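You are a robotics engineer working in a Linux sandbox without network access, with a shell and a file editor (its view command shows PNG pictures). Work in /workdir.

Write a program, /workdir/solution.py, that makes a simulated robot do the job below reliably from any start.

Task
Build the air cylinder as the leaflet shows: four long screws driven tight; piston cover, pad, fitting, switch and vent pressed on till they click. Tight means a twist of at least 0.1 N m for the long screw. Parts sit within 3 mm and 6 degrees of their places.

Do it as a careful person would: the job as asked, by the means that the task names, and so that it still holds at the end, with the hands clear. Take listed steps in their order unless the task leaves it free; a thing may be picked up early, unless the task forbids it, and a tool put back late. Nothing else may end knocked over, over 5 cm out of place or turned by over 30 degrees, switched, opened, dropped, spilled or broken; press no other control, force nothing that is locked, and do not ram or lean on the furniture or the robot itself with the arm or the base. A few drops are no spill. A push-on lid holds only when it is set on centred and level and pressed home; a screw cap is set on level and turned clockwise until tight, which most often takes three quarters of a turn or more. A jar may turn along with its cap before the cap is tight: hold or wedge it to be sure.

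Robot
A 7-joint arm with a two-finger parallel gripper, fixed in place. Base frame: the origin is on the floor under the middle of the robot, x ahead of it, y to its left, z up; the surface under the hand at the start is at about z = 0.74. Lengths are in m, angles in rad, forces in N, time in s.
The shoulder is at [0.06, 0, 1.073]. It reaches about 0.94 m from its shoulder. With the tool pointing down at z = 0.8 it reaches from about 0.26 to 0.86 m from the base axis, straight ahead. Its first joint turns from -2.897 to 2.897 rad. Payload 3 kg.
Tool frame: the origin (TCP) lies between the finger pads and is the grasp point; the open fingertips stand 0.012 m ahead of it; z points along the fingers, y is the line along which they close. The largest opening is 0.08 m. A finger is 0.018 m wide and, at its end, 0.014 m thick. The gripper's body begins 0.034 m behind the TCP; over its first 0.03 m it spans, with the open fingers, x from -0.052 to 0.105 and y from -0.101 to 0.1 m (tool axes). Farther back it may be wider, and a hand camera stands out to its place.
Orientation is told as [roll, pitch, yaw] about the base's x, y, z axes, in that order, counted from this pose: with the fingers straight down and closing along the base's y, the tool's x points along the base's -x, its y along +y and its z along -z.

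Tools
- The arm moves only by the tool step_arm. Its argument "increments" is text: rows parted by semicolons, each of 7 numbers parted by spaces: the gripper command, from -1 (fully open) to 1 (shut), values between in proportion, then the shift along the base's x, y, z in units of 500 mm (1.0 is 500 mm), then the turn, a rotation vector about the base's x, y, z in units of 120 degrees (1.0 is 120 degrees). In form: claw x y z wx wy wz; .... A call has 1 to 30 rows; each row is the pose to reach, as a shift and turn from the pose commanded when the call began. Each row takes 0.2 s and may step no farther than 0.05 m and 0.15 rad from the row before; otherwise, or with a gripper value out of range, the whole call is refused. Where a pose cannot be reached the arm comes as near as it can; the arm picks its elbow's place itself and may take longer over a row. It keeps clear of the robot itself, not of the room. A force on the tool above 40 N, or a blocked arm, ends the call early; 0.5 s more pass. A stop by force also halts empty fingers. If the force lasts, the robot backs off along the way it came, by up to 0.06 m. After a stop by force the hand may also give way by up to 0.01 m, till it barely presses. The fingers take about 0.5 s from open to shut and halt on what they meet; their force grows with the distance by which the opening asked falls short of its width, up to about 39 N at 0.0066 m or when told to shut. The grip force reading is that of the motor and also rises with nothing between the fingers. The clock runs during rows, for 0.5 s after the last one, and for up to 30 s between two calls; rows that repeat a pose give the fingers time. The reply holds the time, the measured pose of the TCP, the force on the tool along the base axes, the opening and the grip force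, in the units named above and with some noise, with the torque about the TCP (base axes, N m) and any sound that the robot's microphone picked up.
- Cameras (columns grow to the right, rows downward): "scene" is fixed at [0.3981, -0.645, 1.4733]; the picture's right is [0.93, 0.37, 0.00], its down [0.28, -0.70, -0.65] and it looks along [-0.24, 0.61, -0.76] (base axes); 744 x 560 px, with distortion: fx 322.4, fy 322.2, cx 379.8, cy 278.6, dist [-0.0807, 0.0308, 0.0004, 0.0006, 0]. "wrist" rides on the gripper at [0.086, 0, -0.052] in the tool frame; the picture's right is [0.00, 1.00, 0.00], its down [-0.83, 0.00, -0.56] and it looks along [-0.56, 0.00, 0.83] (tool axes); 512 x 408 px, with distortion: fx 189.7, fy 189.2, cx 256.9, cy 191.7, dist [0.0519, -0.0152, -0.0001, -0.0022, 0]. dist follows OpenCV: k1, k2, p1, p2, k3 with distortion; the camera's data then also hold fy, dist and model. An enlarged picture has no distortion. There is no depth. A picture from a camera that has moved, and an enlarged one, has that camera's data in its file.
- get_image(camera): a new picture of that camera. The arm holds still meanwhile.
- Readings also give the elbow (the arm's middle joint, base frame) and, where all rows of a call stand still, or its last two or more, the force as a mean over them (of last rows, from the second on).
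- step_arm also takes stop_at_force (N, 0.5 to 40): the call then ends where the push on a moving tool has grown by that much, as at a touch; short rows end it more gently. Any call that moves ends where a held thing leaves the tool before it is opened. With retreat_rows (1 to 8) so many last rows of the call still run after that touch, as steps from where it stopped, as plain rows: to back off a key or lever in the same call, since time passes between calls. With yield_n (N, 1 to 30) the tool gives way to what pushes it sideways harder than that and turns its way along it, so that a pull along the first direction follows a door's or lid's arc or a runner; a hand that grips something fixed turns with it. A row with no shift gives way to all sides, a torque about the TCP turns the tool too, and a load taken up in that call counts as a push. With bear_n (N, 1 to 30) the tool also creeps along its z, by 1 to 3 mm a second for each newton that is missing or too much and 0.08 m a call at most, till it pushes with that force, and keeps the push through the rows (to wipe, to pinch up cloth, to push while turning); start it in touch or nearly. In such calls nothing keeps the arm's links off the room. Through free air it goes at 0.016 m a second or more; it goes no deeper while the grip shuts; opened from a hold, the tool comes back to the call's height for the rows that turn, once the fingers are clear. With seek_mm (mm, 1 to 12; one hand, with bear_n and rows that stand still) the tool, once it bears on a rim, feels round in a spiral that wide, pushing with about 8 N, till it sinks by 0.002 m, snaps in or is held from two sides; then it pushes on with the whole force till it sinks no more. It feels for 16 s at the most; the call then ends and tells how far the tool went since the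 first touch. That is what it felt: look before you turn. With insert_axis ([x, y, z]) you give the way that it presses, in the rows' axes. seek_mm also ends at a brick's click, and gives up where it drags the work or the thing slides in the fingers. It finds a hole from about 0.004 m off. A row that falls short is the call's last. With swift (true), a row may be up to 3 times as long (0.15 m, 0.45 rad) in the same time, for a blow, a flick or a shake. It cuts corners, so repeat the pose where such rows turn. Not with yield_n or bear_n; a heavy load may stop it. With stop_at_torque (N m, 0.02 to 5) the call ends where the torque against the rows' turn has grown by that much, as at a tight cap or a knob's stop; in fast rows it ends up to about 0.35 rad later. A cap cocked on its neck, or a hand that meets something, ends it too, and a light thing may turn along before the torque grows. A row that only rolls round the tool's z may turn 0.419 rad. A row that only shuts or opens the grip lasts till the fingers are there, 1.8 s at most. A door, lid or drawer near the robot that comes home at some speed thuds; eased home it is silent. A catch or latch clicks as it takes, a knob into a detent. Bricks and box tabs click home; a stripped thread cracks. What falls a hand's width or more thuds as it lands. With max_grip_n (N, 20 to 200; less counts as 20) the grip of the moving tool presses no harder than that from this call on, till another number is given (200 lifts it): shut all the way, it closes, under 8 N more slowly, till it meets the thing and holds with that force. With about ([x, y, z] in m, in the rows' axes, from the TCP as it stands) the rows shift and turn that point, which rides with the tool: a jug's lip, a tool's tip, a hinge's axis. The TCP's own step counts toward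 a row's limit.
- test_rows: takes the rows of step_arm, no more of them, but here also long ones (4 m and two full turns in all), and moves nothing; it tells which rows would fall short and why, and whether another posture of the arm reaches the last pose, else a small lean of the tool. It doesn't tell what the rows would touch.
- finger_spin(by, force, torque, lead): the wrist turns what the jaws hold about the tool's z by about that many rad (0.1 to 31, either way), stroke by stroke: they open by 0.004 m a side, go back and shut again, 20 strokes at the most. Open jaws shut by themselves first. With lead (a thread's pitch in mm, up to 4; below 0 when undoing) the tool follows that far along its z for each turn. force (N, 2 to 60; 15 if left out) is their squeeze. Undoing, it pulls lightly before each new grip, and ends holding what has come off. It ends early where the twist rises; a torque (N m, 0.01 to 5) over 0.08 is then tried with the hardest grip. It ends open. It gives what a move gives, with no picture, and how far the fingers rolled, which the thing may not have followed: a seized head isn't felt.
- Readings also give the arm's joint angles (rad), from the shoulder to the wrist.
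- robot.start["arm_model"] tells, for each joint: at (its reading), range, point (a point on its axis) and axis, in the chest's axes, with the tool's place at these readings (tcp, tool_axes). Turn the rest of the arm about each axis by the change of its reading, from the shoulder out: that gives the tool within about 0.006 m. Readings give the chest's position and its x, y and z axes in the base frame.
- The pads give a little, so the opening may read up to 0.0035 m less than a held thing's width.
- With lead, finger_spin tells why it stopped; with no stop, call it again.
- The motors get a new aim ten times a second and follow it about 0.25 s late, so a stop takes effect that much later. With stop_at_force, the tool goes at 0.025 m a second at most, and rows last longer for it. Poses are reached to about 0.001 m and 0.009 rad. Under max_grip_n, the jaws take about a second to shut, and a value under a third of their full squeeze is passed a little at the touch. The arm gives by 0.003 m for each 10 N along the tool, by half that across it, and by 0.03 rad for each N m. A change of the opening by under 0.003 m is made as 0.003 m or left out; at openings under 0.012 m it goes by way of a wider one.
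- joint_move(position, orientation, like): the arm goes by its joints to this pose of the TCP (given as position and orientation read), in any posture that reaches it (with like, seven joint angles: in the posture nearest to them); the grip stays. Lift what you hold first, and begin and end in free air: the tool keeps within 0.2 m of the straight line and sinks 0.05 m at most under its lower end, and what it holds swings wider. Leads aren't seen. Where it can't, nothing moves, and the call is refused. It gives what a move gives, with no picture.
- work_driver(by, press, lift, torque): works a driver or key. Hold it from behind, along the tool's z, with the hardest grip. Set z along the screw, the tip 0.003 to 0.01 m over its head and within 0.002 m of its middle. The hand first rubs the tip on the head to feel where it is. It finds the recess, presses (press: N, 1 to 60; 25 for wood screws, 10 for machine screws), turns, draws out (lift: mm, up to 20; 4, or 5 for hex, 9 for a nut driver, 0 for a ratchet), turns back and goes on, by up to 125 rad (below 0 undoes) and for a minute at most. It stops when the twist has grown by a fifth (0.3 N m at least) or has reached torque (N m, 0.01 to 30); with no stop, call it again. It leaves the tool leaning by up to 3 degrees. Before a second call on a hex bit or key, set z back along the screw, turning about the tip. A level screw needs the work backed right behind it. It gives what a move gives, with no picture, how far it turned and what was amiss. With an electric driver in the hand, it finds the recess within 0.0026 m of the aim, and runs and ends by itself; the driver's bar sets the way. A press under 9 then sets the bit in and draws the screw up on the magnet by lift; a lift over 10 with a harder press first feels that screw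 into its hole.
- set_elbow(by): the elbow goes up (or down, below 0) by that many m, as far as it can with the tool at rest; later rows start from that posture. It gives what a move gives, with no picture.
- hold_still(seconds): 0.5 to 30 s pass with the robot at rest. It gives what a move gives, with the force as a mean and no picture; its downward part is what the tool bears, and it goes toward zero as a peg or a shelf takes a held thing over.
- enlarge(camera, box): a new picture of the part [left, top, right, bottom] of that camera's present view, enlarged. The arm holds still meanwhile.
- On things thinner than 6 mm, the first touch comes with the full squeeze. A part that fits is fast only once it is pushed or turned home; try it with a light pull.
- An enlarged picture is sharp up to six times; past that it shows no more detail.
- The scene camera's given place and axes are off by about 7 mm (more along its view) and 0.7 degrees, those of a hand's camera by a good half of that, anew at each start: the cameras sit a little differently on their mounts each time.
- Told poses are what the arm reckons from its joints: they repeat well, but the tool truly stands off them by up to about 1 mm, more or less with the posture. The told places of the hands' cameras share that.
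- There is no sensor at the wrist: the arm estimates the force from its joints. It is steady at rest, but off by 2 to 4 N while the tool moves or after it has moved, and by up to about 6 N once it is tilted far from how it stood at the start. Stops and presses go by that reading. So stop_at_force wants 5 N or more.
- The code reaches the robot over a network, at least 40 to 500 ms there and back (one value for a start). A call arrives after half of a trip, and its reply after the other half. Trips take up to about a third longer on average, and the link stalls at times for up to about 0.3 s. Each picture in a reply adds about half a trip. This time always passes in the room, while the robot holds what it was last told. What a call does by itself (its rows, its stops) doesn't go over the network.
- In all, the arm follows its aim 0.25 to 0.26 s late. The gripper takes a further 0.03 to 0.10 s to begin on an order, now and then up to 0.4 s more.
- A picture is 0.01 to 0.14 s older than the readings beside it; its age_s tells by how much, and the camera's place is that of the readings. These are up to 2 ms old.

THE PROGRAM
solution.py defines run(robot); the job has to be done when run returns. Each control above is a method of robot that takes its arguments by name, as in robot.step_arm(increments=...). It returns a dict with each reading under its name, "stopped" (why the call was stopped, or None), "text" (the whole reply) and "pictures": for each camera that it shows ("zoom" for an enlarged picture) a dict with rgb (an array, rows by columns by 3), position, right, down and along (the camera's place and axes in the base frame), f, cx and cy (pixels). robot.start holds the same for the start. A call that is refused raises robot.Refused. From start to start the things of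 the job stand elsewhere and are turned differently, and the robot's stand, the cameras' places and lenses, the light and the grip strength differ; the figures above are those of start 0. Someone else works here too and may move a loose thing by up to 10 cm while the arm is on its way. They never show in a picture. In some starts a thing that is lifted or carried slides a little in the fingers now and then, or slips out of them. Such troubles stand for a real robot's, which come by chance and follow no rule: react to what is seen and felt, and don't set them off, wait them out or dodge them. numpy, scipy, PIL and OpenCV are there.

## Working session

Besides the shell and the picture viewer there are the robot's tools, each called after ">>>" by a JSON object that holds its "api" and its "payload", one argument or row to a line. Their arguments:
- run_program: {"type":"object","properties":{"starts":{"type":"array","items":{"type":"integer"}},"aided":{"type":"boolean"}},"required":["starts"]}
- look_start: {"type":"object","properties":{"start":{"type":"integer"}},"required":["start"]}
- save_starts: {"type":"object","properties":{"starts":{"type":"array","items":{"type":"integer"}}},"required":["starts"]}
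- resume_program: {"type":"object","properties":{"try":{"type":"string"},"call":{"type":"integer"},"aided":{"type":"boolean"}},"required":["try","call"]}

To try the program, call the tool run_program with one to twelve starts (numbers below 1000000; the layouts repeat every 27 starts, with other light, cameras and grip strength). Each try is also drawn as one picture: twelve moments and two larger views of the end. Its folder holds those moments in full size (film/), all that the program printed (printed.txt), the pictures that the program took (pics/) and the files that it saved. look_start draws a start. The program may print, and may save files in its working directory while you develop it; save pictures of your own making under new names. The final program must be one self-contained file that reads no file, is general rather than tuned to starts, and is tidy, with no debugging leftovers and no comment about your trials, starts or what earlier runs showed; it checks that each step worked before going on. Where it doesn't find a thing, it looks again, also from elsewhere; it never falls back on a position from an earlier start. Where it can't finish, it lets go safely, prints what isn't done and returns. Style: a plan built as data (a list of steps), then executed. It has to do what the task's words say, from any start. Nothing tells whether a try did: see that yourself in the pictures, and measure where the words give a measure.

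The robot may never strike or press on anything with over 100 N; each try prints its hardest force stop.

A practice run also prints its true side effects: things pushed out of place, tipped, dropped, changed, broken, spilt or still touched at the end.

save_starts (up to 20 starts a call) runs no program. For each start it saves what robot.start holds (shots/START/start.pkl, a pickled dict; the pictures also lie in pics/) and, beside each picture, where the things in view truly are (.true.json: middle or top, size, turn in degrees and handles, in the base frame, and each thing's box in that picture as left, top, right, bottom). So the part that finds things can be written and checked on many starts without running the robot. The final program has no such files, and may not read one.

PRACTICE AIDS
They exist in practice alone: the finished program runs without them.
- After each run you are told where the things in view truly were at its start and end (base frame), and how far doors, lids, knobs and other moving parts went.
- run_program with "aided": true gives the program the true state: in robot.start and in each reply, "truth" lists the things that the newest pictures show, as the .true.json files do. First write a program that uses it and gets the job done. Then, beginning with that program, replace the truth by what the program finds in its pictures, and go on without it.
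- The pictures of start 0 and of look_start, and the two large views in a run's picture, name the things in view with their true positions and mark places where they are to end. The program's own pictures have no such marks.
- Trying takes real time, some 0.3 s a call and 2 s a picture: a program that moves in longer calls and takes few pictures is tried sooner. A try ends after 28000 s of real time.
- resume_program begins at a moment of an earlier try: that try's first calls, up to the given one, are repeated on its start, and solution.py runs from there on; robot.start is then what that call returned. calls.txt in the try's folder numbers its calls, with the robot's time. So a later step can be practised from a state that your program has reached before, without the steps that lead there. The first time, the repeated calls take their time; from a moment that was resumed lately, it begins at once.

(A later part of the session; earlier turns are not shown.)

```bash
cd /workdir; cat dev/src/90_skills.py
```

```text
# ---------------------------------------------------------------- handling the parts

# The spread of a held thing's pose along and about the tool's axes.
STEADY = [1.2 * MM, 0.6 * MM, 1.2 * MM, 0.01, 0.02, 0.01]
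TURNED = [1.5 * MM, 0.6 * MM, 1.5 * MM, 0.01, 0.07, 0.01]
SLID = [6 * MM, 0.6 * MM, 6 * MM, 0.02, 0.12, 0.02]
SLID_STRAIGHT = [2 * MM, 0.6 * MM, 6 * MM, 0.01, 0.01, 0.01]
# What may have become of a hold since it was last seen: how much speaks against that, how far the thing has tipped
# about the line of the fingers, and the spread from there. A screw tips along the line of sight, where it doesn't show.
CHANGES = [(0.02, 0.0, STEADY), (0.04, 0.0, TURNED), (0.07, 0.0, SLID), (0.09, 0.2, SLID), (0.09, -0.2, SLID)]
SCREW_CHANGES = [(0.02, 0.0, STEADY), (0.07, 0.0, SLID_STRAIGHT)]
# How many mm beside the aim a part is set on one try after another: across and along the line of the fingers.
DITHER = [(0, 0), (0, 0), (2.2, 0), (-2.2, 0), (0, 1.5), (0, -1.5), (4.5, 0), (-4.5, 0)]


def measure_hold(load, grasp, view, work):
    """A held thing as a view shows it, still as it was gripped or else changed: (share of edges borne out, thing)."""
    between, fits = view.tool @ pose(UP * 3 * MM), []
    changes = [(load.pose, *change) for change in (SCREW_CHANGES if load.kind is SCREW else CHANGES)]
    for hold, doubt, tip, spread in [(grasp.hold, 0.0, 0.0, STEADY), *changes]:
        start = Thing(load.kind, nudged(view.tool @ hold, np.r_[0, 0, 0, tip * between[:3, 1]], between[:3, 3]))
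        held, support = measure(start, [view], [*spread, grasp.grip.squash], work, between)
        fits.append((support - doubt, held))
    NOTE("  holds", fits=[fit[0] for fit in fits])
    return max(fits, key=itemgetter(0))


class Hand:
    """Takes things, carries them and sets them down, by what the camera shows and the arm feels."""

    def __init__(self, surveyor, planner):
        self.surveyor, self.planner = surveyor, planner
        self.pilot, self.camera = surveyor.pilot, surveyor.camera
        self.arm, self.things = self.pilot.arm, surveyor.things
        self.taken = None           # the transfer by which the load was taken

    def look(self, points, margin):
        view = self.camera.look(points, margin)
        self.arm.tool = view.tool
        return view

    def lower(self, goal, speed=0.025, force=8):
        """Goes to a pose unless it meets something. Returns by how much it stays above it."""
        self.arm.move(goal, speed=speed, stop_at_force=force)
        return self.arm.tool[2, 3] - goal[2, 3]

    def sink(self, goal):
        """Lowers the load; a rim that it meets may steer it aside. Returns by how much it stays above the goal."""
        short, before = self.lower(goal), 1.0
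        while 1.5 * MM < short < before - 0.7 * MM:
            short, before = self.lower(shifted(self.arm.tool, -UP * short), 0.015, 12), short
        return short

    def withdraw(self, least=0.06):
        """Rises till the fingers are above what stands near them."""
        tool = self.arm.tool
        top = around(obstacles(self.things), tool[:3, 3], 0.03)[:, 2].max(initial=0)
        goals = [shifted(tool, UP * 0.02), shifted(tool, UP * max(least, top + 0.035 - tool[2, 3]))]
        if not self.arm.move(*goals, speed=[0.05, 0.15]):
            self.arm.move(goals[-1], speed=0.05)

    def updated(self, way, planned):
        """The pose planned for taking or dragging a thing, now that it has been seen anew. It has to be clear still."""
        thing, pick = way.thing, way.pick
        change = np.r_[thing.centre - planned.centre, UP * wrap(thing.yaw - planned.yaw)]
        tool = nudged(pick.tool, change, planned.centre)
        if (thing not in self.things or length(change[:3]) > 10 * MM or abs(change[5]) > 10 * DEG
                or abs(thing.pose[2, 2] - planned.pose[2, 2]) > 0.1
                or lift_needed(tool, pick.opening, obstacles(self.things, thing), 0.0) > 3 * MM):
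            raise Trouble(f"things about the {thing.kind.name} are not where they were")
        return tool

    def approach(self, way):
        """Comes to just above a thing, with a look at its surroundings and a close one at itself.
        Returns the pose to go down to."""
        thing, pick, pilot, surveyor = way.thing, way.pick, self.pilot, self.surveyor
        planned = copy(thing)
        tall = [other.skin for other in surveyor.loose(*LOOSE)
                if other.centre[2] > BENCH_Z + 15 * MM and other.distance(thing.centre) < 0.2]
        self.arm.aim_fingers(pick.opening)
        pilot.travel(pilot.raised(shifted(pick.tool, UP * HEADROOM), Pilot.CRUISE), pick.joints)
        above = self.look(np.vstack([thing.skin, *tall]), 0.08)
        surveyor.review(above)
        pilot.travel(shifted(self.updated(way, planned), UP * 0.04), pick.joints)
        surveyor.pinpoint(thing, above, self.look(thing.skin, 10 * MM))
        tool = self.updated(way, planned)
        clear = np.clip(thing.skin[:, 2].max() + 18 * MM - tool[2, 3], 10 * MM, 0.04)
        pilot.travel(shifted(tool, UP * clear), pick.joints)
        return tool

    def take(self, transfer):
        thing, grip, arm, pilot = transfer.thing, transfer.grasp.grip, self.arm, self.pilot
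        short = self.lower(self.approach(transfer))
        if short < 2.5 * MM:
            arm.fingers(grip.closed * MM)
        NOTE("grip", thing.kind.name, short=short / MM, opening=arm.opening / MM, width=transfer.grasp.grip.width)
        self.taken, pilot.grip = replace(transfer, pick=replace(transfer.pick, tool=arm.tool)), grip
        if not (pilot.holds() and -5 < arm.opening / MM - grip.width < 3):
            arm.fingers(transfer.pick.opening)
            self.withdraw()
            self.surveyor.fallen.add(thing.kind)
            self.surveyor.revisit(thing)
            raise Trouble(f"the fingers did not close on the {thing.kind.name} as they should")
        self.things.remove(thing)
        pilot.load = Thing(thing.kind, transfer.grasp.hold)
        lifted = shifted(arm.tool, UP * 0.03)
        pilot.require(arm.move(lifted, pilot.raised(lifted, Pilot.CRUISE), speed=[0.06, 0.2]))

    def drag(self, drag):
        """Slides a thing along the bench, and looks where it has come to lie."""
        thing, arm = drag.thing, self.arm
        tool = self.approach(drag)
        push = arm.force[2] + 6
        self.lower(shifted(tool, UP * 4 * MM), force=6)
        self.lower(shifted(tool, -UP * 5 * MM), speed=0.01, force=6)
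        for _ in range(4):
            if arm.force[2] < push:
                arm.move(shifted(arm.tool, -UP * MM), speed=0.015)
        start = arm.tool
        NOTE("bearing", force=arm.force)
        arm.move(*[start @ step for step in drag.path], speed=0.035, stop_at_force=20)
        thing.pose = at_height(arm.tool, start[2, 3]) @ inverse(start) @ thing.pose
        NOTE("dragged", thing.kind.name, height=(start[2, 3] - tool[2, 3]) / MM, push=push, force=arm.force, went=(arm.tool[:3, 3] - start[:3, 3]) / MM)
        self.withdraw()
        self.look_after(thing, 6 * MM)

    def look_after(self, thing, doubt):
        """Looks where a thing has come to rest."""
        self.surveyor.confirm([thing], [self.look(thing.skin, 10 * doubt)], resting_spread(thing.kind, doubt))

    def let_go(self, opening, thing):
        """Opens the fingers and rises. Returns the thing, which is taken to be at its pose."""
        self.arm.fingers(opening)
        self.pilot.load = None
        self.things.append(thing)
        self.withdraw()
        return thing

    def lay_down(self, stance):
        """Sets the load down by feel, and looks where it has come to lie."""
        tool = shifted(stance.tool, -UP * min(stance.fall, SET_FALL))
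        self.pilot.travel(shifted(tool, UP * (0.025 + self.rack_depth())), stance.joints)
        self.sink(tool)
        self.pilot.require_load()
        laid = Thing(self.pilot.load.kind, shifted(stance.tool, -UP * stance.fall) @ self.taken.grasp.hold)
        self.look_after(self.let_go(stance.opening, laid), 4 * MM)

    def rack_depth(self):
        """How far the load reached down into the furniture that it was taken from."""
        thing = self.taken.thing
        racks = [other.skin[:, 2].max() for other in self.things
                 if other.kind in FURNITURE and other.distance(thing.skin).min() < -3 * MM]
        return max(racks, default=BENCH_Z) - BENCH_Z

    def work_shift(self, view, work, screen):
        """How far a view shows the work from where it is known to be, which is the arm's own error there."""
        return fit_edges([Sighting(view, thing.kind.shape, lambda x, t=thing.pose: shifted(t, x),
                                   in_line([screen] + [other for other in work if other is not thing], thing, view))
                          for thing in work], [MM, MM, MM])[0] if work else np.zeros(3)

    def aim(self, goal, work):
        """Measures the load in the fingers and the work under it, in one picture. Returns the pose
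        of the tool that brings the load to its goal."""
        self.pilot.require_load()
        load, grasp = self.pilot.load, self.taken.grasp
        view = self.look(np.vstack([self.pilot.load_skin(self.arm.tool), Thing(load.kind, goal).skin]), 15 * MM)
        support, held = measure_hold(load, grasp, view, work)
        shift = self.work_shift(view, work, held)
        NOTE("aim", support=support, moved=(apply(inverse(view.tool), held.centre) - apply(grasp.hold, load.kind.shape.centre)) / MM, turned=angle_between((view.tool @ grasp.hold)[:3, 2], held.pose[:3, 2]) / DEG, shift=shift / MM, view=view, things=[held] + [Thing(t.kind, shifted(t.pose, shift)) for t in work])
        if support < 0.16:
            raise Trouble(f"the {load.kind.name} is not to be made out in the fingers")
        load.pose = inverse(view.tool) @ held.pose
        rot = goal[:3, :3] if load.kind.folds else turn_between(held.pose[:3, 2], goal[:3, 2]) @ held.pose[:3, :3]
        return pose(goal[:3, 3] + shift, rot) @ inverse(load.pose)

    def bring(self, seat, place=None):
        """Carries the load to just above the mouth of a seat. Returns the stance for letting go, as aimed."""
        for _ in range(3):
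            kind, hold = self.pilot.load.kind, self.pilot.load.pose
            place = place or self.planner.place(self.pilot.grip, hold, seat, obstacles(self.things))
            if not place:
                raise Trouble(f"the {kind.name} cannot be set down as it is held")
            seated = shifted(place.tool, -UP * place.fall)
            goal = Thing(kind, seated @ hold)
            bottom, girth = goal.skin[:, 2].min(), np.linalg.norm((goal.skin - goal.pose[:3, 3])[:, :2], axis=1).max()
            top = around(obstacles(seat.work), goal.pose[:3, 3], girth + 2 * MM)[:, 2].max(initial=seat.mouth)
            high, low = top + 25 * MM - bottom, max(seat.mouth + 8 * MM - bottom, place.fall)
            self.pilot.travel(shifted(seated, UP * high), place.joints)
            tool = self.aim(goal.pose, seat.work)
            if length(tool[:3, 3] - seated[:3, 3]) < 8 * MM and angle_between(tool[:3, 2], seated[:3, 2]) < 5 * DEG:
                way_down = shifted(tool, UP * (high - 12 * MM)), shifted(tool, UP * low)
                if self.arm.move(*way_down, speed=0.025, stop_at_force=12):
                    return replace(place, tool=shifted(self.aim(goal.pose, seat.work), UP * place.fall))
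                self.pilot.require_load()
            place = None
        raise Trouble(f"the {kind.name} does not stay put in the fingers")

    def line_up(self, tool):
        """Moves level till the tool is straight above a pose."""
        apart = inverse(tool) @ at_height(self.arm.tool, tool[2, 3])
        if length(apart[:3, 3]) > 0.3 * MM or length(rotvec_of(apart[:3, :3])) > 0.3 * DEG:
            self.arm.move(at_height(tool, max(self.arm.tool[2, 3] - 3 * MM, tool[2, 3])), speed=0.02)

    def set_down(self, seat, place=None):
        """Sets the load in a seat, far enough for it to be guided the rest of the way. Returns the thing."""
        for across, along in np.array(DITHER) * MM:
            aimed = self.bring(seat, place)
            line = unit(flat(aimed.tool[:3, 1]))
            tool = shifted(aimed.tool, across * np.cross(line, UP) + along * line)
            self.line_up(tool)
            start = self.arm.tool
            short = self.sink(tool)
            NOTE("lowered", short=short / MM, fall=aimed.fall / MM, force=self.arm.force)
            allowed = np.clip(seat.most_fall - aimed.fall, 1.5 * MM, seat.most_short)
            if seat.firm and short > min(allowed, 2.5 * MM) and self.pilot.holds():
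                self.arm.bear_down(8, seek_mm=4)
                short = self.arm.tool[2, 3] - tool[2, 3]
                NOTE("felt", short=short / MM, aside=(self.arm.tool[:3, 3] - tool[:3, 3]) @ turn(UP * (heading(tool[:3, 1]) - np.pi / 2)) / MM, force=self.arm.force)
            self.pilot.require_load()
            if short < allowed:
                return self.let_go(aimed.opening, Thing(self.pilot.load.kind, seat.poses[0]))
            self.arm.move(at_height(self.arm.tool, start[2, 3]), speed=0.05)
            place = None
        raise Trouble(f"the {self.pilot.load.kind.name} does not go in")

    def locate(self, thing, work, reach):
        """Looks for a thing at its pose and up to a height above it, where it may hang cocked.
        Returns it as seen, or None."""
        view = self.look(np.vstack([thing.skin, thing.skin + UP * reach]), 20 * MM)
        shift, best, most = self.work_shift(view, work, thing), None, 0.15
        for lift in np.arange(0, reach + MM, 4 * MM):
            lean = 0.12 if lift else 0.03
            score, seen = verified(Thing(thing.kind, shifted(thing.pose, shift + UP * lift)), [view],
                                   [0.7 * MM, 0.7 * MM, 1.5 * MM, lean, lean, 0.03], work)
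            score *= 1.25 if lift == 0 else 1
            if score > most:
                best, most = Thing(thing.kind, shifted(seen.pose, -shift)), score
        NOTE("locate", thing.kind.name, score=most, off=((best or thing).centre - thing.centre) / MM, lean=angle_between((best or thing).pose[:3, 2], UP) / DEG, yaw=wrap((best or thing).yaw - thing.yaw) / DEG, shift=shift / MM, view=view, things=[Thing(thing.kind, shifted((best or thing).pose, shift))])
        return best

    def stand_back(self, thing):
        """Goes to where the camera sees a thing on the fixture from above and from one side."""
        yaw = self.planner.liked_yaw(thing.centre)
        place = flat(thing.centre) - 0.11 * turn(UP * yaw)[:, 0] + UP * (BENCH_Z + 0.33)
        self.surveyor.go_to_see(place, thing.centre, yaw)

    def touch(self, stance, above):
        """Lowers the fingertips on a thing that may stand some way above its seat, and pushes it lightly.
        Returns how far above its seat they find it."""
        seated = shifted(stance.tool, -UP * stance.fall)
        self.arm.aim_fingers(stance.opening)
        self.pilot.travel(shifted(seated, UP * (above + 8 * MM)), stance.joints)
        self.lower(stance.tool if stance.fall else shifted(seated, -UP * 9 * MM), force=12)
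        NOTE("touch", height=(self.arm.tool[2, 3] - seated[2, 3]) / MM, fall=stance.fall / MM, force=self.arm.force)
        return self.arm.tool[2, 3] - seated[2, 3]

    def press(self, force):
        """Pushes down, a little harder each time, till there is a click. Returns whether there was one."""
        for _ in range(10):
            if "snap" in self.arm.sounds or self.arm.force[2] > force:
                break
            if not self.arm.move(shifted(self.arm.tool, -UP * 3 * MM), speed=0.015):
                break
            NOTE("pressing", z=(self.arm.tool[2, 3] - BENCH_Z) / MM, force=self.arm.force)
        return "snap" in self.arm.sounds

    def drive(self):
        """Feels for the recess under the driver's tip and bears on it, which runs the driver till
        its clutch clicks. Returns where the tip was then, or None if there was no click."""
        arm, slack = self.arm, self.arm.twist
        arm.sounds = ""
        arm.bear_down(16, seek_mm=4)
        for _ in range(4):
            if "click" not in arm.sounds:
                arm.bear_down(18)
        tip = apply(arm.tool @ self.pilot.load.pose, UP * BIT_TIP * MM)
        self.draw_out(tip, slack)
        return tip if "click" in arm.sounds else None

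    def draw_out(self, tip, slack):
        """Lifts the bit out of the recess, after giving way to the twist that would wedge it there."""
        arm = self.arm
        for _ in range(6):
            twist = arm.twist - slack
            NOTE("draw out", twist=twist, force=arm.force, z=arm.tool[2, 3] / MM)
            if abs(twist) > 0.15:
                arm.move(nudged(arm.tool, np.r_[np.zeros(5), np.clip(0.07 * twist, -0.05, 0.05)], tip))
            elif arm.move(shifted(arm.tool, UP * 12 * MM), speed=0.02, stop_at_force=25):
                break
        self.pilot.require(arm.move(shifted(arm.tool, UP * 0.025), speed=0.04))
```

```bash
cd /workdir; cat dev/src/95_plan.py dev/run.py
```

```text
# ---------------------------------------------------------------- the steps

class Survey:
    def __str__(self):
        return "find the fixture, the parts and the driver"

    def run(self, job):
        job.surveyor.survey()
        job.racked_driver, = job.surveyor.loose(DRIVER)


class ClearWays:
    def __str__(self):
        return "move aside the parts that would be hard to get at"

    def run(self, job):
        """Goes through the plan in thought, and makes room where a part could not be taken in its turn."""
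        used, added = [], []
        for step in PLAN:
            if isinstance(step, Put):
                seat = step.seat(job)
                transfer = job.clear_way(step.kind, seat, used, added)
                used += [transfer.thing] if transfer else job.parts(step.kind, seat, used)[:1]
                added.append(Thing(step.kind, seat.poses[0]))


def is_seated(seen, thing):
    return bool(seen) and length(seen.centre - thing.centre) < 3 * MM and angle_between(seen.pose[:3, 2], UP) < 4 * DEG


@dataclass
class Put:
    """Sets a part in its seat. Lengths are in mm, in the fixture's frame."""
    kind: Kind
    height: float               # of the seat
    mouth: float                # the height of the rim or pin that guides the part
    most_fall: float            # how far it may slide down by itself
    astride: float = 0          # the opening at which the fingertips bear on its top
    at: tuple = (0, 0)
    firm: bool = False          # the mouth bears being felt for
    most_short: float = 4       # how far short of the aim it may be stopped and yet be in

    def __str__(self):
        return f"put the {self.kind.name} in its place"

    def seat(self, job):
        seated = job.frame() @ pose(np.r_[self.at, self.height] * MM)
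        return Seat([seated @ likeness for likeness in self.kind.likenesses()], self.most_fall * MM,
                    job.frame()[2, 3] + self.mouth * MM, tuple(job.surveyor.built), self.firm, self.most_short * MM)

    def run(self, job):
        if job.unchecked:
            job.hand.stand_back(job.surveyor.built[-1])
        else:
            job.surveyor.built.append(self.put(job, self.seat(job)))
            job.unchecked = True
        trouble = self.check(job, *job.surveyor.built[::-1])
        job.unchecked = False
        if trouble:
            job.surveyor.built.pop()
            raise trouble

    def put(self, job, seat):
        transfer = job.fetch(self.kind, seat)
        job.arm.sounds = ""
        try:
            return job.hand.set_down(seat, transfer.place)
        except Lost:
            if length(flat(job.arm.tool[:3, 3] - seat.poses[0][:3, 3])) > 0.05:
                raise
            return job.hand.let_go(transfer.place.opening, Thing(self.kind, seat.poses[0]))

    def check(self, job, thing, *work):
        """Sees or feels whether the part has gone all the way down, and pushes on one that hangs.
        Returns what is amiss with it, if anything."""
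        hand, reach = job.hand, (self.mouth + 15 - self.height) * MM
        for pushes_left in (3, 2, 1, 0):
            seen = hand.locate(thing, work, 12 * MM)
            if is_seated(seen, thing):
                thing.pose = nudged(thing.pose, np.r_[np.zeros(5), wrap(seen.yaw - thing.yaw)])
                return None
            hanging = hand.locate(thing, work, reach)
            if not pushes_left:
                break
            lean = flat(hanging.pose[:3, 2]) if hanging else turn(UP * pushes_left * 60 * DEG)[:, 0]
            slack = max(0.0, (hanging or thing).centre[2] - thing.centre[2] - 10 * MM)
            stance = job.clear_top(thing, self.astride * MM, slack, lean)
            height = hand.touch(stance, reach)
            hand.withdraw()
            if abs(height) < 3 * MM and not stance.fall:
                return None
            if height < 0:
                job.things.remove(thing)
                return Lost(thing.kind)
            hand.stand_back(thing)
        thing.pose = hanging.pose if hanging else shifted(thing.pose, UP * height)
        return Trouble(f"the {thing.kind.name} is stuck above its seat")


@dataclass
class Press:
    """Presses the part that was put last."""
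    kind: Kind
    astride: float = 0

    def __str__(self):
        return f"press the {self.kind.name} on till it clicks"

    def run(self, job):
        job.hand.touch(job.clear_top(job.surveyor.built[-1], self.astride * MM), 3 * MM)
        clicked = job.hand.press(35)
        job.hand.withdraw()
        if not clicked:
            raise Trouble(f"the {self.kind.name} did not click")


@dataclass
class Drive:
    """Drives a long screw, with the electric driver."""
    at: tuple

    def __str__(self):
        return "drive a long screw tight"

    def run(self, job):
        standing, driven = (job.frame() @ pose(np.r_[self.at, height] * MM) for height in (SCREW_SET, SCREW_DRIVEN))
        screw = min((thing for thing in job.surveyor.built if thing.kind is SCREW),
                    key=lambda thing: length(thing.pose[:3, 3] - standing[:3, 3]))
        head = screw.skin[:, 2].max()
        over = at_height(standing, head + (4 - BIT_TIP) * MM)
        seat = Seat([over @ spin for spin in spins_of(12)], 0.0, head, tuple(job.surveyor.built))
        job.hold_driver(seat)
        tool = job.hand.bring(seat).tool
        job.hand.line_up(tool)
        job.hand.lower(tool)
        tip = job.hand.drive()
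        NOTE("driven", tip=None if tip is None else apply(inverse(driven), tip) / MM)
        job.pilot.require_load()
        if tip is None or tip[2] > Thing(SCREW, driven).skin[:, 2].max() - MM:
            raise Trouble("the screw is not driven home")
        screw.pose = driven


class ReturnDriver:
    def __str__(self):
        return "put the electric driver back in its rack"

    def run(self, job):
        job.hold_driver(job.rack_seat())
        job.rack_driver(job.rack_seat())


BLOCK_TOP, BOSS_TOP, PISTON_TOP, BARREL_TOP, CAP_TOP, ROD_SHOULDER, ROD_TIP = 34, 44, 74, 137.4, 155.6, 178, 191.3
SCREW_SET, SCREW_DRIVEN = 32.5, 26.5

PLAN = [
    Survey(),
    ClearWays(),
    Put(GASKET, 34, BOSS_TOP, most_fall=8, astride=42),
    Put(FITTING, 24.3, BLOCK_TOP, most_fall=8, at=PORT, firm=True),
    Press(FITTING),
    Put(SWITCH, 20.7, BLOCK_TOP, most_fall=10, at=POCKET, firm=True),
    Press(SWITCH),
    Put(ROD, 35.8, BOSS_TOP, most_fall=4),
    Put(SEAL, 49, ROD_SHOULDER, most_fall=125, astride=25),
    Put(MAGNET, 57, ROD_SHOULDER, most_fall=117, astride=25),
    Put(SEAL, 65, ROD_SHOULDER, most_fall=109, astride=25),
    Put(COVER, 74, ROD_SHOULDER, most_fall=100, astride=21),
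    Press(COVER, astride=21),
    Put(SPRING, 82, ROD_SHOULDER, most_fall=90, astride=21),
    Put(BUMPER, 122.5, ROD_SHOULDER, most_fall=52, astride=21),
    Put(BARREL, 37.4, PISTON_TOP, most_fall=28, astride=34),
    Put(CAP, 137.6, BARREL_TOP, most_fall=4, astride=34),
    *[Put(SCREW, SCREW_SET, CAP_TOP, most_fall=30, at=at) for at in BOLTS],
    *[Drive(at) for at in BOLTS],
    ReturnDriver(),
    Put(BUSH, 139.6, ROD_SHOULDER, most_fall=13, astride=21),
    Put(WIPER, 160.8, ROD_SHOULDER, most_fall=14, astride=21),
    Put(PAD, 178.3, ROD_TIP, most_fall=6.5, firm=True, most_short=6.5),
    Press(PAD),
    Put(VENT, 144.6, CAP_TOP, most_fall=8, at=VENT_HOLE, firm=True),
    Press(VENT),
]


# ---------------------------------------------------------------- the job

class Job:
    VEERS = np.array([0, 0, 50, -50, 0, 100, -100, 25, -25, 0]) * DEG      # the side from which each try comes

    def __init__(self, robot):
        self.arm, self.things = Arm(robot), []
        self.pilot = Pilot(self.arm, self.things)
        self.surveyor = Surveyor(self.pilot, Camera(self.arm))
        self.planner = Planner(self.arm.chain, self.things)
        self.untangler = Untangler(self.surveyor, self.planner)
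        self.hand = Hand(self.surveyor, self.planner)
        self.racked_driver = None   # the driver as it stood before it was first taken
        self.unchecked = False      # the part that was put last has yet to be checked

    def frame(self):
        """The fixture's frame; once the front cap is on, turned as that is."""
        built = self.surveyor.built
        host = next((thing for thing in built if thing.kind is CAP), built[0])
        return pose(built[0].pose[:3, 3], host.pose[:3, :3])

    def parts(self, kind, seat, used=()):
        """The parts to choose from for a seat: one that is stuck there, or else all of the kind."""
        parts = [thing for thing in self.surveyor.loose(kind) if thing not in used]
        return [thing for thing in parts if length(flat(thing.centre - seat.poses[0][:3, 3])) < 15 * MM] or parts

    def shift(self, way):
        """Moves a thing out of the way."""
        NOTE(type(way).__name__, way.thing.kind.name, cost=way.pick.cost, opening=way.pick.opening / MM, tilt=np.arctan2(way.pick.tool[2, 0], -way.pick.tool[2, 2]) / DEG)
        if isinstance(way, Drag):
            self.hand.drag(way)
        else:
            self.hand.take(way)
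            self.hand.lay_down(way.place)

    def find(self, kind):
        """Makes sure that a loose thing of a kind is known. If none is to be seen, looks under the
        front cap, and then for one that has fallen over or lies on top of something."""
        surveyor = self.surveyor
        if not surveyor.loose(kind) and surveyor.search_bench([kind]):
            for cap in surveyor.loose(CAP):
                spot, way = cap.centre, self.untangler.way_out(cap, self.things)
                if way:
                    self.shift(way)
                    surveyor.search_near([kind], spot)
        if not surveyor.loose(kind):
            surveyor.fallen.add(kind)
            if surveyor.search_bench([kind]):
                raise DeadEnd(f"the {kind.name} is not to be seen")

    def clear_way(self, kind, seat, used=(), added=()):
        """Moves things aside till a part of a kind can be brought to a seat with room to spare, in a scene
        that lacks the used things and has the added ones. Returns the transfer for that, or None."""
        for moves_left in range(6, -1, -1):
            scene = [thing for thing in self.things if thing not in used] + list(added)
            parts = self.parts(kind, seat, used)
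            transfer = self.planner.best_transfer(parts, seat, scene)
            remedies = (self.untangler.remedy(part, seat, scene) for part in parts)
            remedy = moves_left and not transfer and next(filter(None, remedies), None)
            if not remedy:
                NOTE("rehearsed", kind.name, cost=(transfer.pick.cost, transfer.place.cost) if transfer else "NONE")
                break
            NOTE("making room for", kind.name)
            self.shift(remedy)
        return transfer

    def clear_top(self, thing, opening, slack=0.0, lean=(0, 0)):
        """Moves parts aside till the fingertips can get at a thing's top. Returns the stance for that."""
        for moves_left in (3, 2, 1, 0):
            stance = self.planner.pushing(thing, opening, self.things, slack, lean)
            if stance:
                return stance
            remedy = moves_left and self.untangler.push_remedy(thing, opening, slack, lean)
            if not remedy:
                break
            self.shift(remedy)
        raise Trouble(f"the fingers cannot get at the top of the {thing.kind.name}")

    def fetch(self, kind, seat):
        """Takes a thing of a kind in a way that suits a seat. Returns the transfer."""
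        self.find(kind)
        transfer = (self.clear_way(kind, seat)
                    or self.planner.best_transfer(self.parts(kind, seat), seat, self.things, CLEARANCES))
        if not transfer:
            for part in self.parts(kind, seat)[:1]:
                self.surveyor.revisit(part)
            raise Trouble(f"the hand cannot get at the {kind.name}")
        NOTE("plan", kind.name, cost=(transfer.pick.cost, transfer.place.cost), fall=transfer.place.fall / MM, tilt=[np.arctan2(T[2, 0], -T[2, 2]) / DEG for T in (transfer.pick.tool, transfer.place.tool)])
        self.hand.take(transfer)
        return transfer

    def rack_seat(self, turns=1):
        """The driver's place in its rack: turned as it was, or in any of a number of ways."""
        rack = next(thing for thing in self.things if thing.kind is DRIVER_RACK)
        return Seat([levelled(self.racked_driver) @ spin for spin in spins_of(turns)], 0.03, rack.skin[:, 2].max())

    def rack_driver(self, seat):
        driver = self.hand.set_down(seat)
        self.hand.look_after(driver, 2 * MM)
        if driver not in self.things or length(driver.pose[:3, 3] - seat.poses[0][:3, 3]) > 10 * MM:
            raise Trouble("the driver is not in its rack")

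    def hold_driver(self, seat):
        """Takes the driver from behind, unless it is in the hand. If it lies, it is first stood in its rack."""
        if not self.pilot.load:
            self.find(DRIVER)
            if self.surveyor.loose(DRIVER)[0].tumbled:
                rack = self.rack_seat(12)
                transfer = self.fetch(DRIVER, rack)
                stood = shifted(transfer.place.tool, -UP * transfer.place.fall) @ transfer.grasp.hold
                self.rack_driver(replace(rack, poses=[stood]))
            self.fetch(DRIVER, seat)

    def recover(self, trouble):
        """Searches for a thing that has gone astray, or puts a held part back where it was taken."""
        if isinstance(trouble, Lost):
            self.arm.aim_fingers(WIDE_OPEN)
            self.surveyor.fallen.add(trouble.kind)
            self.surveyor.search_near([trouble.kind], self.arm.tool[:3, 3])
        elif self.pilot.load:
            self.arm.fingers(self.pilot.grip.closed * MM)
            self.pilot.require_load()
            if self.pilot.load.kind is not DRIVER or self.hand.taken.thing.tumbled:
                self.hand.lay_down(self.hand.taken.pick)

    def do(self, step):
        """Carries out a step, and tries again from another side where it goes wrong."""
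        last_trouble = None
        for veer in self.VEERS:
            self.planner.veer = veer
            try:
                self.recover(last_trouble)
                return step.run(self)
            except (Trouble, self.arm.robot.Refused) as trouble:
                print(f"While trying to {step}: {trouble}.")
                NOTE("TROUBLE", trouble)
                last_trouble = trouble
        raise DeadEnd(f"could not {step}")

    def finish(self):
        """Leaves the hand empty and well above the bench."""
        if self.pilot.load:
            with suppress(Trouble):
                self.hand.lay_down(self.hand.taken.pick)
        if self.pilot.load:
            self.hand.lower(at_height(self.arm.tool, BENCH_Z))
            self.arm.fingers(WIDE_OPEN)
            self.pilot.load = None
        self.arm.move(self.pilot.raised(self.arm.tool, 0.28), speed=0.1)


def run(robot):
    job, steps = Job(robot), list(PLAN)
    try:
        while steps:
            job.do(steps[0])
            steps.pop(0)
    except DeadEnd as trouble:
        print(f"Stopped: {trouble}. Not done: {'; '.join(map(str, steps))}.")
    job.finish()
    if not steps:
        print("The air cylinder is built.")
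```

```bash
cd /workdir; cat dev/src/80_grasp.py dev/src/85_untangle.py
```

```text
# ---------------------------------------------------------------- planning a grasp

RELEASE_GAP = 3.5 * MM
HEADROOM = 0.12
ARM_ROOM = 12 * MM
MOST_SLANT = 43 * DEG
FALL_COST = 30
# The room kept round the hand, the gap between each open finger and the thing, and the cost of so little room.
CLEARANCES = [(14 * MM, 7 * MM, 0.0), (6 * MM, 6 * MM, 0.6), (3 * MM, 4 * MM, 1.5), (1 * MM, 3 * MM, 3.5)]
ROOMY = CLEARANCES[:-1]
SIGHT_LINE = unit(np.array([-86.0, 0, 55]))     # from the camera to the fingers, in the tool's frame
TILTS = np.array([tool_axes(0, tilt * DEG) for tilt in range(-180, 180, 5)])


@dataclass
class Seat:
    """Where a thing is to go."""
    poses: list                 # any of these will do
    most_fall: float            # how far it may slide down to there by itself
    mouth: float = BENCH_Z      # the height of the rim or pin that guides it
    work: tuple = ()            # the things by which the camera aims
    firm: bool = False          # the mouth bears being felt for
    most_short: float = 4 * MM  # how far short of the aim it may be stopped and yet be in


@dataclass
class Grasp:
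    """A way to put the fingers round a thing."""
    grip: Grip
    tool: np.ndarray
    hold: np.ndarray            # the thing's pose in the tool's frame once the fingers are shut
    cost: float


@dataclass
class Stance:
    """A pose of the tool that the arm can take, and how much there is against it."""
    tool: np.ndarray
    joints: np.ndarray
    cost: float
    opening: float
    fall: float = 0.0           # how far above its seat the held thing has to be let go


@dataclass
class Transfer:
    """A way to take a thing and to set it down."""
    thing: Thing
    grasp: Grasp
    pick: Stance
    place: Stance

    @property
    def cost(self):
        return self.pick.cost + self.place.cost


def levelled(thing):
    """A thing's pose without a lean that is too slight to be real."""
    if angle_between(thing.pose[:3, 2], UP) > 2.5 * DEG:
        return thing.pose
    return nudged(thing.pose, np.r_[0, 0, 0, np.cross(thing.pose[:3, 2], UP)], thing.centre)


def grasps(thing, yaw):
    """The ways to put the fingers round a thing from above, beginning at a yaw if it stands and is round."""
    rest = levelled(thing)
    first = heading(turn(UP * yaw)[:, 0] @ rest[:3, :3] if thing.upright else rest[2, :3])
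    for rank, grip in enumerate(thing.kind.grips):
        point, (least, most) = apply(rest, np.array(grip.point) * MM), np.sin(np.array(grip.tilts) * DEG)
        for spin in np.array(grip.spins or range(0, 360, 15 if thing.upright else 180)) * DEG:
            turned = rest @ pose(rot=turn(UP * (first + spin)))
            facing, held = (rest[:3, :3] @ turn(UP * spin), rest) if grip.spins else (turned[:3, :3], turned)
            for rot in facing @ TILTS:
                if rot[2, 2] < -np.cos(MOST_SLANT) and least < rot[2, 0] < most and abs(rot[2, 1]) < 0.4:
                    tips = 12 * MM * rot[2, 2] - 9 * MM * abs(rot[2, 0])
                    tool = at_height(pose(point - 3 * MM * rot[:, 2], rot), point[2] - grip.depth * MM - tips)
                    hold = inverse(tool) @ held
                    end_on = not thing.upright and abs(hold[:3, 2] @ SIGHT_LINE) > 0.92
                    yield Grasp(grip, tool, hold, 0.3 * rank + 2 * (1 + rot[2, 2]) + 2 * end_on)


def fingertips_on(point, yaw, tilt, side=0.0):
    """The tool's pose with the lowest edge of the fingertips on a point, which may lie to one side."""
    return pose(point, tool_axes(yaw, tilt)) @ pose([9 * MM * np.sign(tilt), side, -12 * MM])


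def is_covered(thing, things):
    """Whether another loose thing lies on a thing."""
    lifted = np.vstack([thing.skin + UP * lift for lift in (8 * MM, 16 * MM)])
    return any(other is not thing and other.kind.grips and other.centre[2] > thing.centre[2] + 2 * MM
               and other.distance(lifted).min() < -2 * MM for other in things)


class Planner:
    """Chooses grasps with which the hand keeps clear of everything, where it takes a thing and where it sets it."""

    def __init__(self, chain, things):
        self.chain, self.things = chain, things
        self.veer = 0.0             # the yaw liked best, counted from the line from the shoulder to the tool

    def liked_yaw(self, place):
        return heading(place - self.chain.shoulder) + self.veer

    def wryness(self, tool):
        return 0.12 * abs(wrap(heading(tool[:3, 1]) - np.pi / 2 - self.liked_yaw(tool[:3, 3])))

    def stance(self, tool, cost, opening, points, fall=0.0):
        """The stance at a pose from which the tool can also go straight up; None if there is none."""
        for joints in self.chain.postures(tool):
            room = arm_room(self.chain, joints, points)
            higher = self.chain.solve(shifted(tool, UP * HEADROOM), joints)
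            if room > ARM_ROOM and higher is not None and np.abs(higher - joints).max() < 1.2:
                strain = max(self.chain.strain(joints), self.chain.strain(higher))
                return Stance(tool, joints, cost + 1.5 * strain + max(0.0, 2 - room / 0.02), opening, fall)
        return None

    def best_stance(self, tools, opening, points, most_fall):
        """The best stance among some poses for a hand that may stop short of them by most_fall."""
        options = []
        for tool in tools:
            near, falls = around(points, tool[:3, 3], 0.2), []
            for margin, _, cost in reversed(CLEARANCES):
                fall = lift_needed(tool, opening, near, margin)
                if fall > most_fall:
                    break
                falls.append((cost + FALL_COST * fall + self.wryness(tool), fall, shifted(tool, UP * fall)))
            options += sorted(falls, key=itemgetter(0))[:1]
        best = None
        for cost, fall, tool in sorted(options, key=itemgetter(0)):
            if best and best.cost < cost + 0.25:
                break
            stance = self.stance(tool, cost, opening, points, fall)
            best = stance if stance and (not best or stance.cost < best.cost) else best
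        return best

    def place(self, grip, hold, seat, points):
        """The best stance for setting a held thing in a seat, or None."""
        tools = [tool for tool in np.array(seat.poses) @ inverse(hold) if tool[2, 2] < 0.1]
        return self.best_stance(tools, grip.width * MM + 2 * RELEASE_GAP, points, max(0.0, seat.most_fall - 1.5 * MM))

    def pushing(self, thing, opening, scene, slack, lean):
        """The best stance with the fingertips on a thing's top, or within some slack above it; or None.
        If the thing is cocked, the fingers come in line with its lean, so that one meets its high side."""
        top, yaws = flat(thing.centre) + UP * thing.skin[:, 2].max(), np.arange(0, 360, 15) * DEG
        if length(lean) > 0.08:
            yaws = [yaw for yaw in yaws if abs(np.sin(yaw - heading(lean))) > 0.75]
        for tilts in [0], [-30, 30], [-62, -70, 78]:
            tools = [fingertips_on(top, yaw, tilt * DEG) for yaw, tilt in product(yaws, tilts)]
            stance = self.best_stance(tools, opening, obstacles(scene, thing), slack)
            if stance:
                return stance
        return None

    def picks(self, thing, points, clearances):
        """The grasps that keep clear of the points, the best first, each with the opening for it."""
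        near, own = around(points, thing.centre, 0.2 + thing.kind.shape.radius), tops(thing.skin)
        near[near[:, 2] < thing.skin[:, 2].min() + 2 * MM, 2] -= 2.5 * MM      # what it rests on needs little margin

        def fitted(grasp, margin, gap, cost):
            opening = min(grasp.grip.width * MM + 2 * gap, WIDE_OPEN)
            lift = lift_needed(grasp.tool, opening, near, margin)
            if lift < (grasp.grip.depth - 2) * MM:
                lift = max(lift, lift_needed(grasp.tool, opening, own, 0.3 * MM))
            if lift < (grasp.grip.depth - 2) * MM:
                tool = shifted(grasp.tool, UP * lift)
                return replace(grasp, tool=tool, hold=inverse(tool) @ grasp.tool @ grasp.hold,
                               cost=grasp.cost + cost + lift / 0.01), opening
            return None

        queue = [(grasp.cost + self.wryness(grasp.tool), number, grasp, None)
                 for number, grasp in enumerate(grasps(thing, self.liked_yaw(thing.centre)))]
        heapify(queue)
        while queue:
            cost, number, grasp, opening = heappop(queue)
            if opening:
                yield grasp, opening
            elif self.chain.may_reach(grasp.tool) and fitted(grasp, *clearances[-1]):
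                grasp, opening = next(filter(None, (fitted(replace(grasp, cost=cost), *room) for room in clearances)))
                heappush(queue, (grasp.cost, number, grasp, opening))

    def can_take(self, thing, points, clearances):
        return any(self.stance(grasp.tool, 0.0, opening, points)
                   for grasp, opening in self.picks(thing, points, clearances))

    def transfer(self, thing, seat, scene, clearances=ROOMY):
        """The best way to bring a thing to a seat among the things of a scene, or None."""
        points, places, best = obstacles(scene, thing), {}, None
        for grasp, opening in [] if is_covered(thing, scene) else self.picks(thing, points, clearances):
            grip, hold = grasp.grip, grasp.hold
            if best and grasp.cost + FALL_COST * best.place.fall + 0.25 > best.cost:
                break
            key = (grip, *np.round(hold[:3, 3] / (2 * MM)), *np.round(hold[:3, :3].ravel() * 30))
            if key not in places:
                places[key] = hold, self.place(grip, hold, seat, points)
            like, place = places[key]
            if place and (not best or grasp.cost + place.cost + 0.25 < best.cost):
                pick = self.stance(grasp.tool, grasp.cost, opening, points)
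                if pick and (not best or pick.cost + place.cost < best.cost):
                    best = Transfer(thing, grasp, pick, replace(place, tool=place.tool @ like @ inverse(hold)))
        return best

    def best_transfer(self, things, seat, scene, clearances=ROOMY):
        """The best way to bring any one of some things to a seat, or None."""
        transfers = [self.transfer(thing, seat, scene, clearances) for thing in things]
        return min(filter(None, transfers), key=attrgetter("cost"), default=None)


# ---------------------------------------------------------------- making room

TIPPY = (SPRING, BUSH, PAD)
SET_FALL = 5 * MM               # from this height a thing is still set down by feel
TIP_FALL = 0.045                # from this height a thing may be let go, if it can't be turned over otherwise


@dataclass
class Drag:
    """A way to slide a thing along the bench under the fingertips."""
    thing: Thing
    pick: Stance
    path: list                  # the tool's poses on the way, in its frame at the start


class Untangler:
    """Plans the moves after which a part that is hemmed in, or at the edge of the arm's reach, can be taken."""

    def __init__(self, surveyor, planner):
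        self.surveyor, self.planner, self.chain, self.things = surveyor, planner, planner.chain, planner.things

    def rooms(self, spots, points):
        """How much room the hand has at spots, less what they lie beyond easy reach."""
        shadows = np.minimum(1.5 * (points[:, 2] - BENCH_Z), 0.1)
        return np.array([(np.linalg.norm(points[:, :2] - spot[:2], axis=1) - shadows).min()
                         - max(0.0, length(flat(spot - self.chain.shoulder)) - 0.75) for spot in spots])

    def free_spots(self, scene):
        """Places on the bench that are in easy reach and clear of everything; the roomiest first."""
        spots = np.array([flat(self.chain.shoulder) + reach * turn(UP * yaw)[:, 0] + UP * BENCH_Z
                          for reach in np.arange(0.44, 0.73, 0.02) for yaw in np.arange(-np.pi, np.pi, 0.035)])
        spots = spots[self.surveyor.inside(spots) > 0.07]
        rooms = self.rooms(spots, obstacles(dict.fromkeys(self.things + scene))[::3])
        for _ in range(6):
            spot = spots[rooms.argmax()]
            rooms[np.linalg.norm(spots - spot, axis=1) < 0.06] = -1
            yield spot

    def way_aside(self, thing, scene, seat, clearances):
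        """A transfer to a free spot; with a seat, to one from which it can later go there. None if there is none."""
        kind, others, planner = thing.kind, obstacles(self.things, thing), self.planner
        if not planner.can_take(thing, others, clearances):
            return None
        rests = sorted(kind.rests, key=lambda rest: abs(rest[2, 2] - thing.pose[2, 2]))[:1]
        rests += kind.tumbles if thing.tumbled else []
        rests = [shifted(rest, -flat(apply(rest, kind.shape.centre))) for rest in rests
                 if Thing(kind, rest).skin[:, 2].min() < 2 * MM]
        scene = [other for other in scene if other is not thing]
        falls = [SET_FALL, TIP_FALL] if thing.tumbled else [SET_FALL]
        for fall, spot, rest in product(falls, self.free_spots(scene), rests):
            laid = [Thing(kind, pose(spot) @ spin @ rest) for spin in spins_of(8)]
            near = around(others, spot, 0.2) * [1, 1, 0] + UP * laid[0].centre[2]
            laid = [there for there in laid if there.distance(near).min(initial=1) > 0.015]
            if seat:
                distinct = laid if kind.folds or abs(rest[2, 2]) < 0.7 else laid[:1]
                later = [planner.transfer(there, seat, scene) for there in distinct]
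                least = min((way.cost for way in later if way), default=0)
                laid = [there for there, way in zip(laid, cycle(later)) if way and way.cost < least + 1]
            poses = [there.pose @ spin for there in laid for spin in spins_of(kind.folds or 2)]
            transfer = poses and planner.transfer(thing, Seat(poses, fall), self.things, clearances)
            if transfer:
                return transfer
        return None

    def footholds(self, thing, points):
        """The stances with both fingertips, or one of the open fingers, on a thing's top; the best first."""
        own, near, stances = tops(thing.skin), around(points, thing.centre, 0.25), []
        narrow = 0.55 * thing.kind.grips[0].width * MM
        contacts = [(narrow, 0.0, 0.0)]     # the opening, and how far beside the tool and along the thing they meet
        contacts += [(WIDE_OPEN, end * (WIDE_OPEN / 2 + 7 * MM), 0.0) if thing.upright else (narrow, 0.0, end * 8 * MM)
                     for end in (-1, 1)]
        yaws = np.arange(0, 360, 10) * DEG if thing.upright else thing.yaw + np.array([0, np.pi])
        options = []
        for (opening, side, along), yaw, tilt in product(contacts, yaws, np.arange(-55, 56, 5) * DEG):
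            tool = fingertips_on(thing.skin.mean(0) + along * thing.pose[:3, 2], yaw, tilt, side)
            if self.chain.may_reach(tool):
                tool = shifted(tool, UP * lift_needed(tool, opening, own, 0.0))
                if not lift_needed(tool, opening, near, CLEARANCES[-1][0]):
                    cost = next(cost for margin, _, cost in CLEARANCES if not lift_needed(tool, opening, near, margin))
                    cost += bool(side or along) + 2 * abs(tilt) + self.planner.wryness(tool)
                    options.append((cost, tool, opening))
        for cost, tool, opening in sorted(options, key=itemgetter(0)):
            stances += filter(None, [self.planner.stance(tool, cost, opening, points)])
            if len(stances) == 40:
                break
        return sorted(stances, key=attrgetter("cost"))

    def slides(self, thing):
        """The paths along which a thing can slide without meeting anything, each as a list of moves."""
        near = [other for other in self.things if other is not thing and other.distance(thing.centre) < 0.2]
        skin = thing.skin[::3]

        def gaps(move):
            return np.array([other.distance(apply(move, skin)).min() for other in near])

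        least = np.minimum(gaps(pose()), 6 * MM) - MM
        twists = np.array([0, 45, -45, 90, -90] if thing.kind.folds else [0]) * DEG
        for way, reach, twist in product(spins_of(18), (0.02, 0.04, 0.07, 0.1), twists):
            shares = np.linspace(0, 1, 2 + int(max(reach / 0.006, abs(twist) / 0.12)))[1:]
            path = [nudged(pose(), share * np.r_[reach * way[:3, 0], 0, 0, twist], thing.centre) for share in shares]
            if all((gaps(move) > least).all() for move in path[::-1]):
                yield path

    def follows(self, stance, path, points):
        """Whether the hand keeps clear, and the arm keeps its posture, on a path from a stance."""
        near = around(points, stance.tool[:3, 3], 0.3)
        if any(lift_needed(move @ stance.tool, stance.opening, near, 1.5 * MM) for move in path[::-1]):
            return False
        joints = self.chain.solve(path[-1] @ stance.tool, stance.joints)
        return joints is not None and arm_room(self.chain, joints, points) > ARM_ROOM

    def drag(self, thing):
        """A drag toward where a low thing can be taken or, failing that, has more room. None if there is none.
        A thing that could tip over as it lags behind the fingers goes only a short way at a time."""
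        points = obstacles(self.things, thing)
        low = (thing.kind in LOOSE or thing.tumbled) and thing.skin[:, 2].max() < BENCH_Z + 0.045
        stances = self.footholds(thing, points) if low else []
        paths = list(self.slides(thing)) if stances else []
        ends = [thing.centre] + [apply(path[-1], thing.centre) for path in paths]
        rooms, inside = np.minimum(self.rooms(ends, points), 0.05), self.surveyor.inside(ends)
        gains = rooms[1:] - rooms[0] - [len(path) * MM for path in paths]
        least_gain = 0.0 if self.planner.can_take(thing, points, ROOMY[:-1]) else -1.0
        steps, fallback = 10 if thing.kind in TIPPY else None, None
        for k in np.argsort(-gains):
            path, onward = paths[k], gains[k] > least_gain and inside[k + 1] > min(0.05, inside[0])
            stance = onward and next((stance for stance in stances if self.follows(stance, path, points)), None)
            if stance:
                drag = Drag(thing, stance, [inverse(stance.tool) @ move @ stance.tool for move in path[:steps]])
                if self.planner.can_take(Thing(thing.kind, path[-1] @ thing.pose), points, ROOMY[:-1]):
                    return drag
                fallback = fallback or (drag if gains[k] > 0 else None)
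        return fallback

    def way_out(self, thing, scene, seat=None):
        """The safest move that frees a thing: a roomy transfer, else a drag, else a tight transfer. Or None."""
        if is_covered(thing, self.things):
            return None
        return (self.way_aside(thing, scene, seat, ROOMY) or self.drag(thing)
                or self.way_aside(thing, scene, seat, CLEARANCES))

    def remedy(self, thing, seat, scene):
        """A move of a thing, or of a loose neighbour, after which the thing can go to a seat. Or None."""
        def is_free_without(*others):
            return self.planner.transfer(thing, seat, [other for other in scene if other not in others])

        gaps = {other: other.distance(thing.skin).min() for other in self.surveyor.loose(*LOOSE) if other is not thing}
        near = sorted((other for other in gaps if gaps[other] < 0.12), key=gaps.get)
        staying, blockers = [other for other in near if other in scene], []
        if staying and is_free_without(*staying):
            blockers = [other for other in staying if is_free_without(other)] or staying[:1]
        ways = [self.way_out(thing, scene, seat)] + [self.way_out(other, scene) for other in blockers]
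        if not any(ways):
            looming = [other for other in near if gaps[other] < other.skin[:, 2].max() - BENCH_Z + 0.015]
            ways = [self.way_out(other, scene) for other in looming]
        return min(filter(None, ways), key=lambda way: way.pick.cost + 2 * isinstance(way, Drag), default=None)

    def push_remedy(self, thing, opening, slack, lean):
        """A move of a loose part that keeps the fingertips from a thing's top, or None."""
        loose = self.surveyor.loose(*LOOSE)
        fixed = [other for other in self.things if other not in loose]
        stance = self.planner.pushing(thing, opening, fixed, slack, lean)
        blockers = [other for other in loose if stance and (
            lift_needed(stance.tool, opening, other.skin, 3 * MM)
            or arm_room(self.chain, stance.joints, other.skin) < ARM_ROOM)]
        return next(filter(None, (self.way_out(other, self.things) for other in blockers)), None)
```

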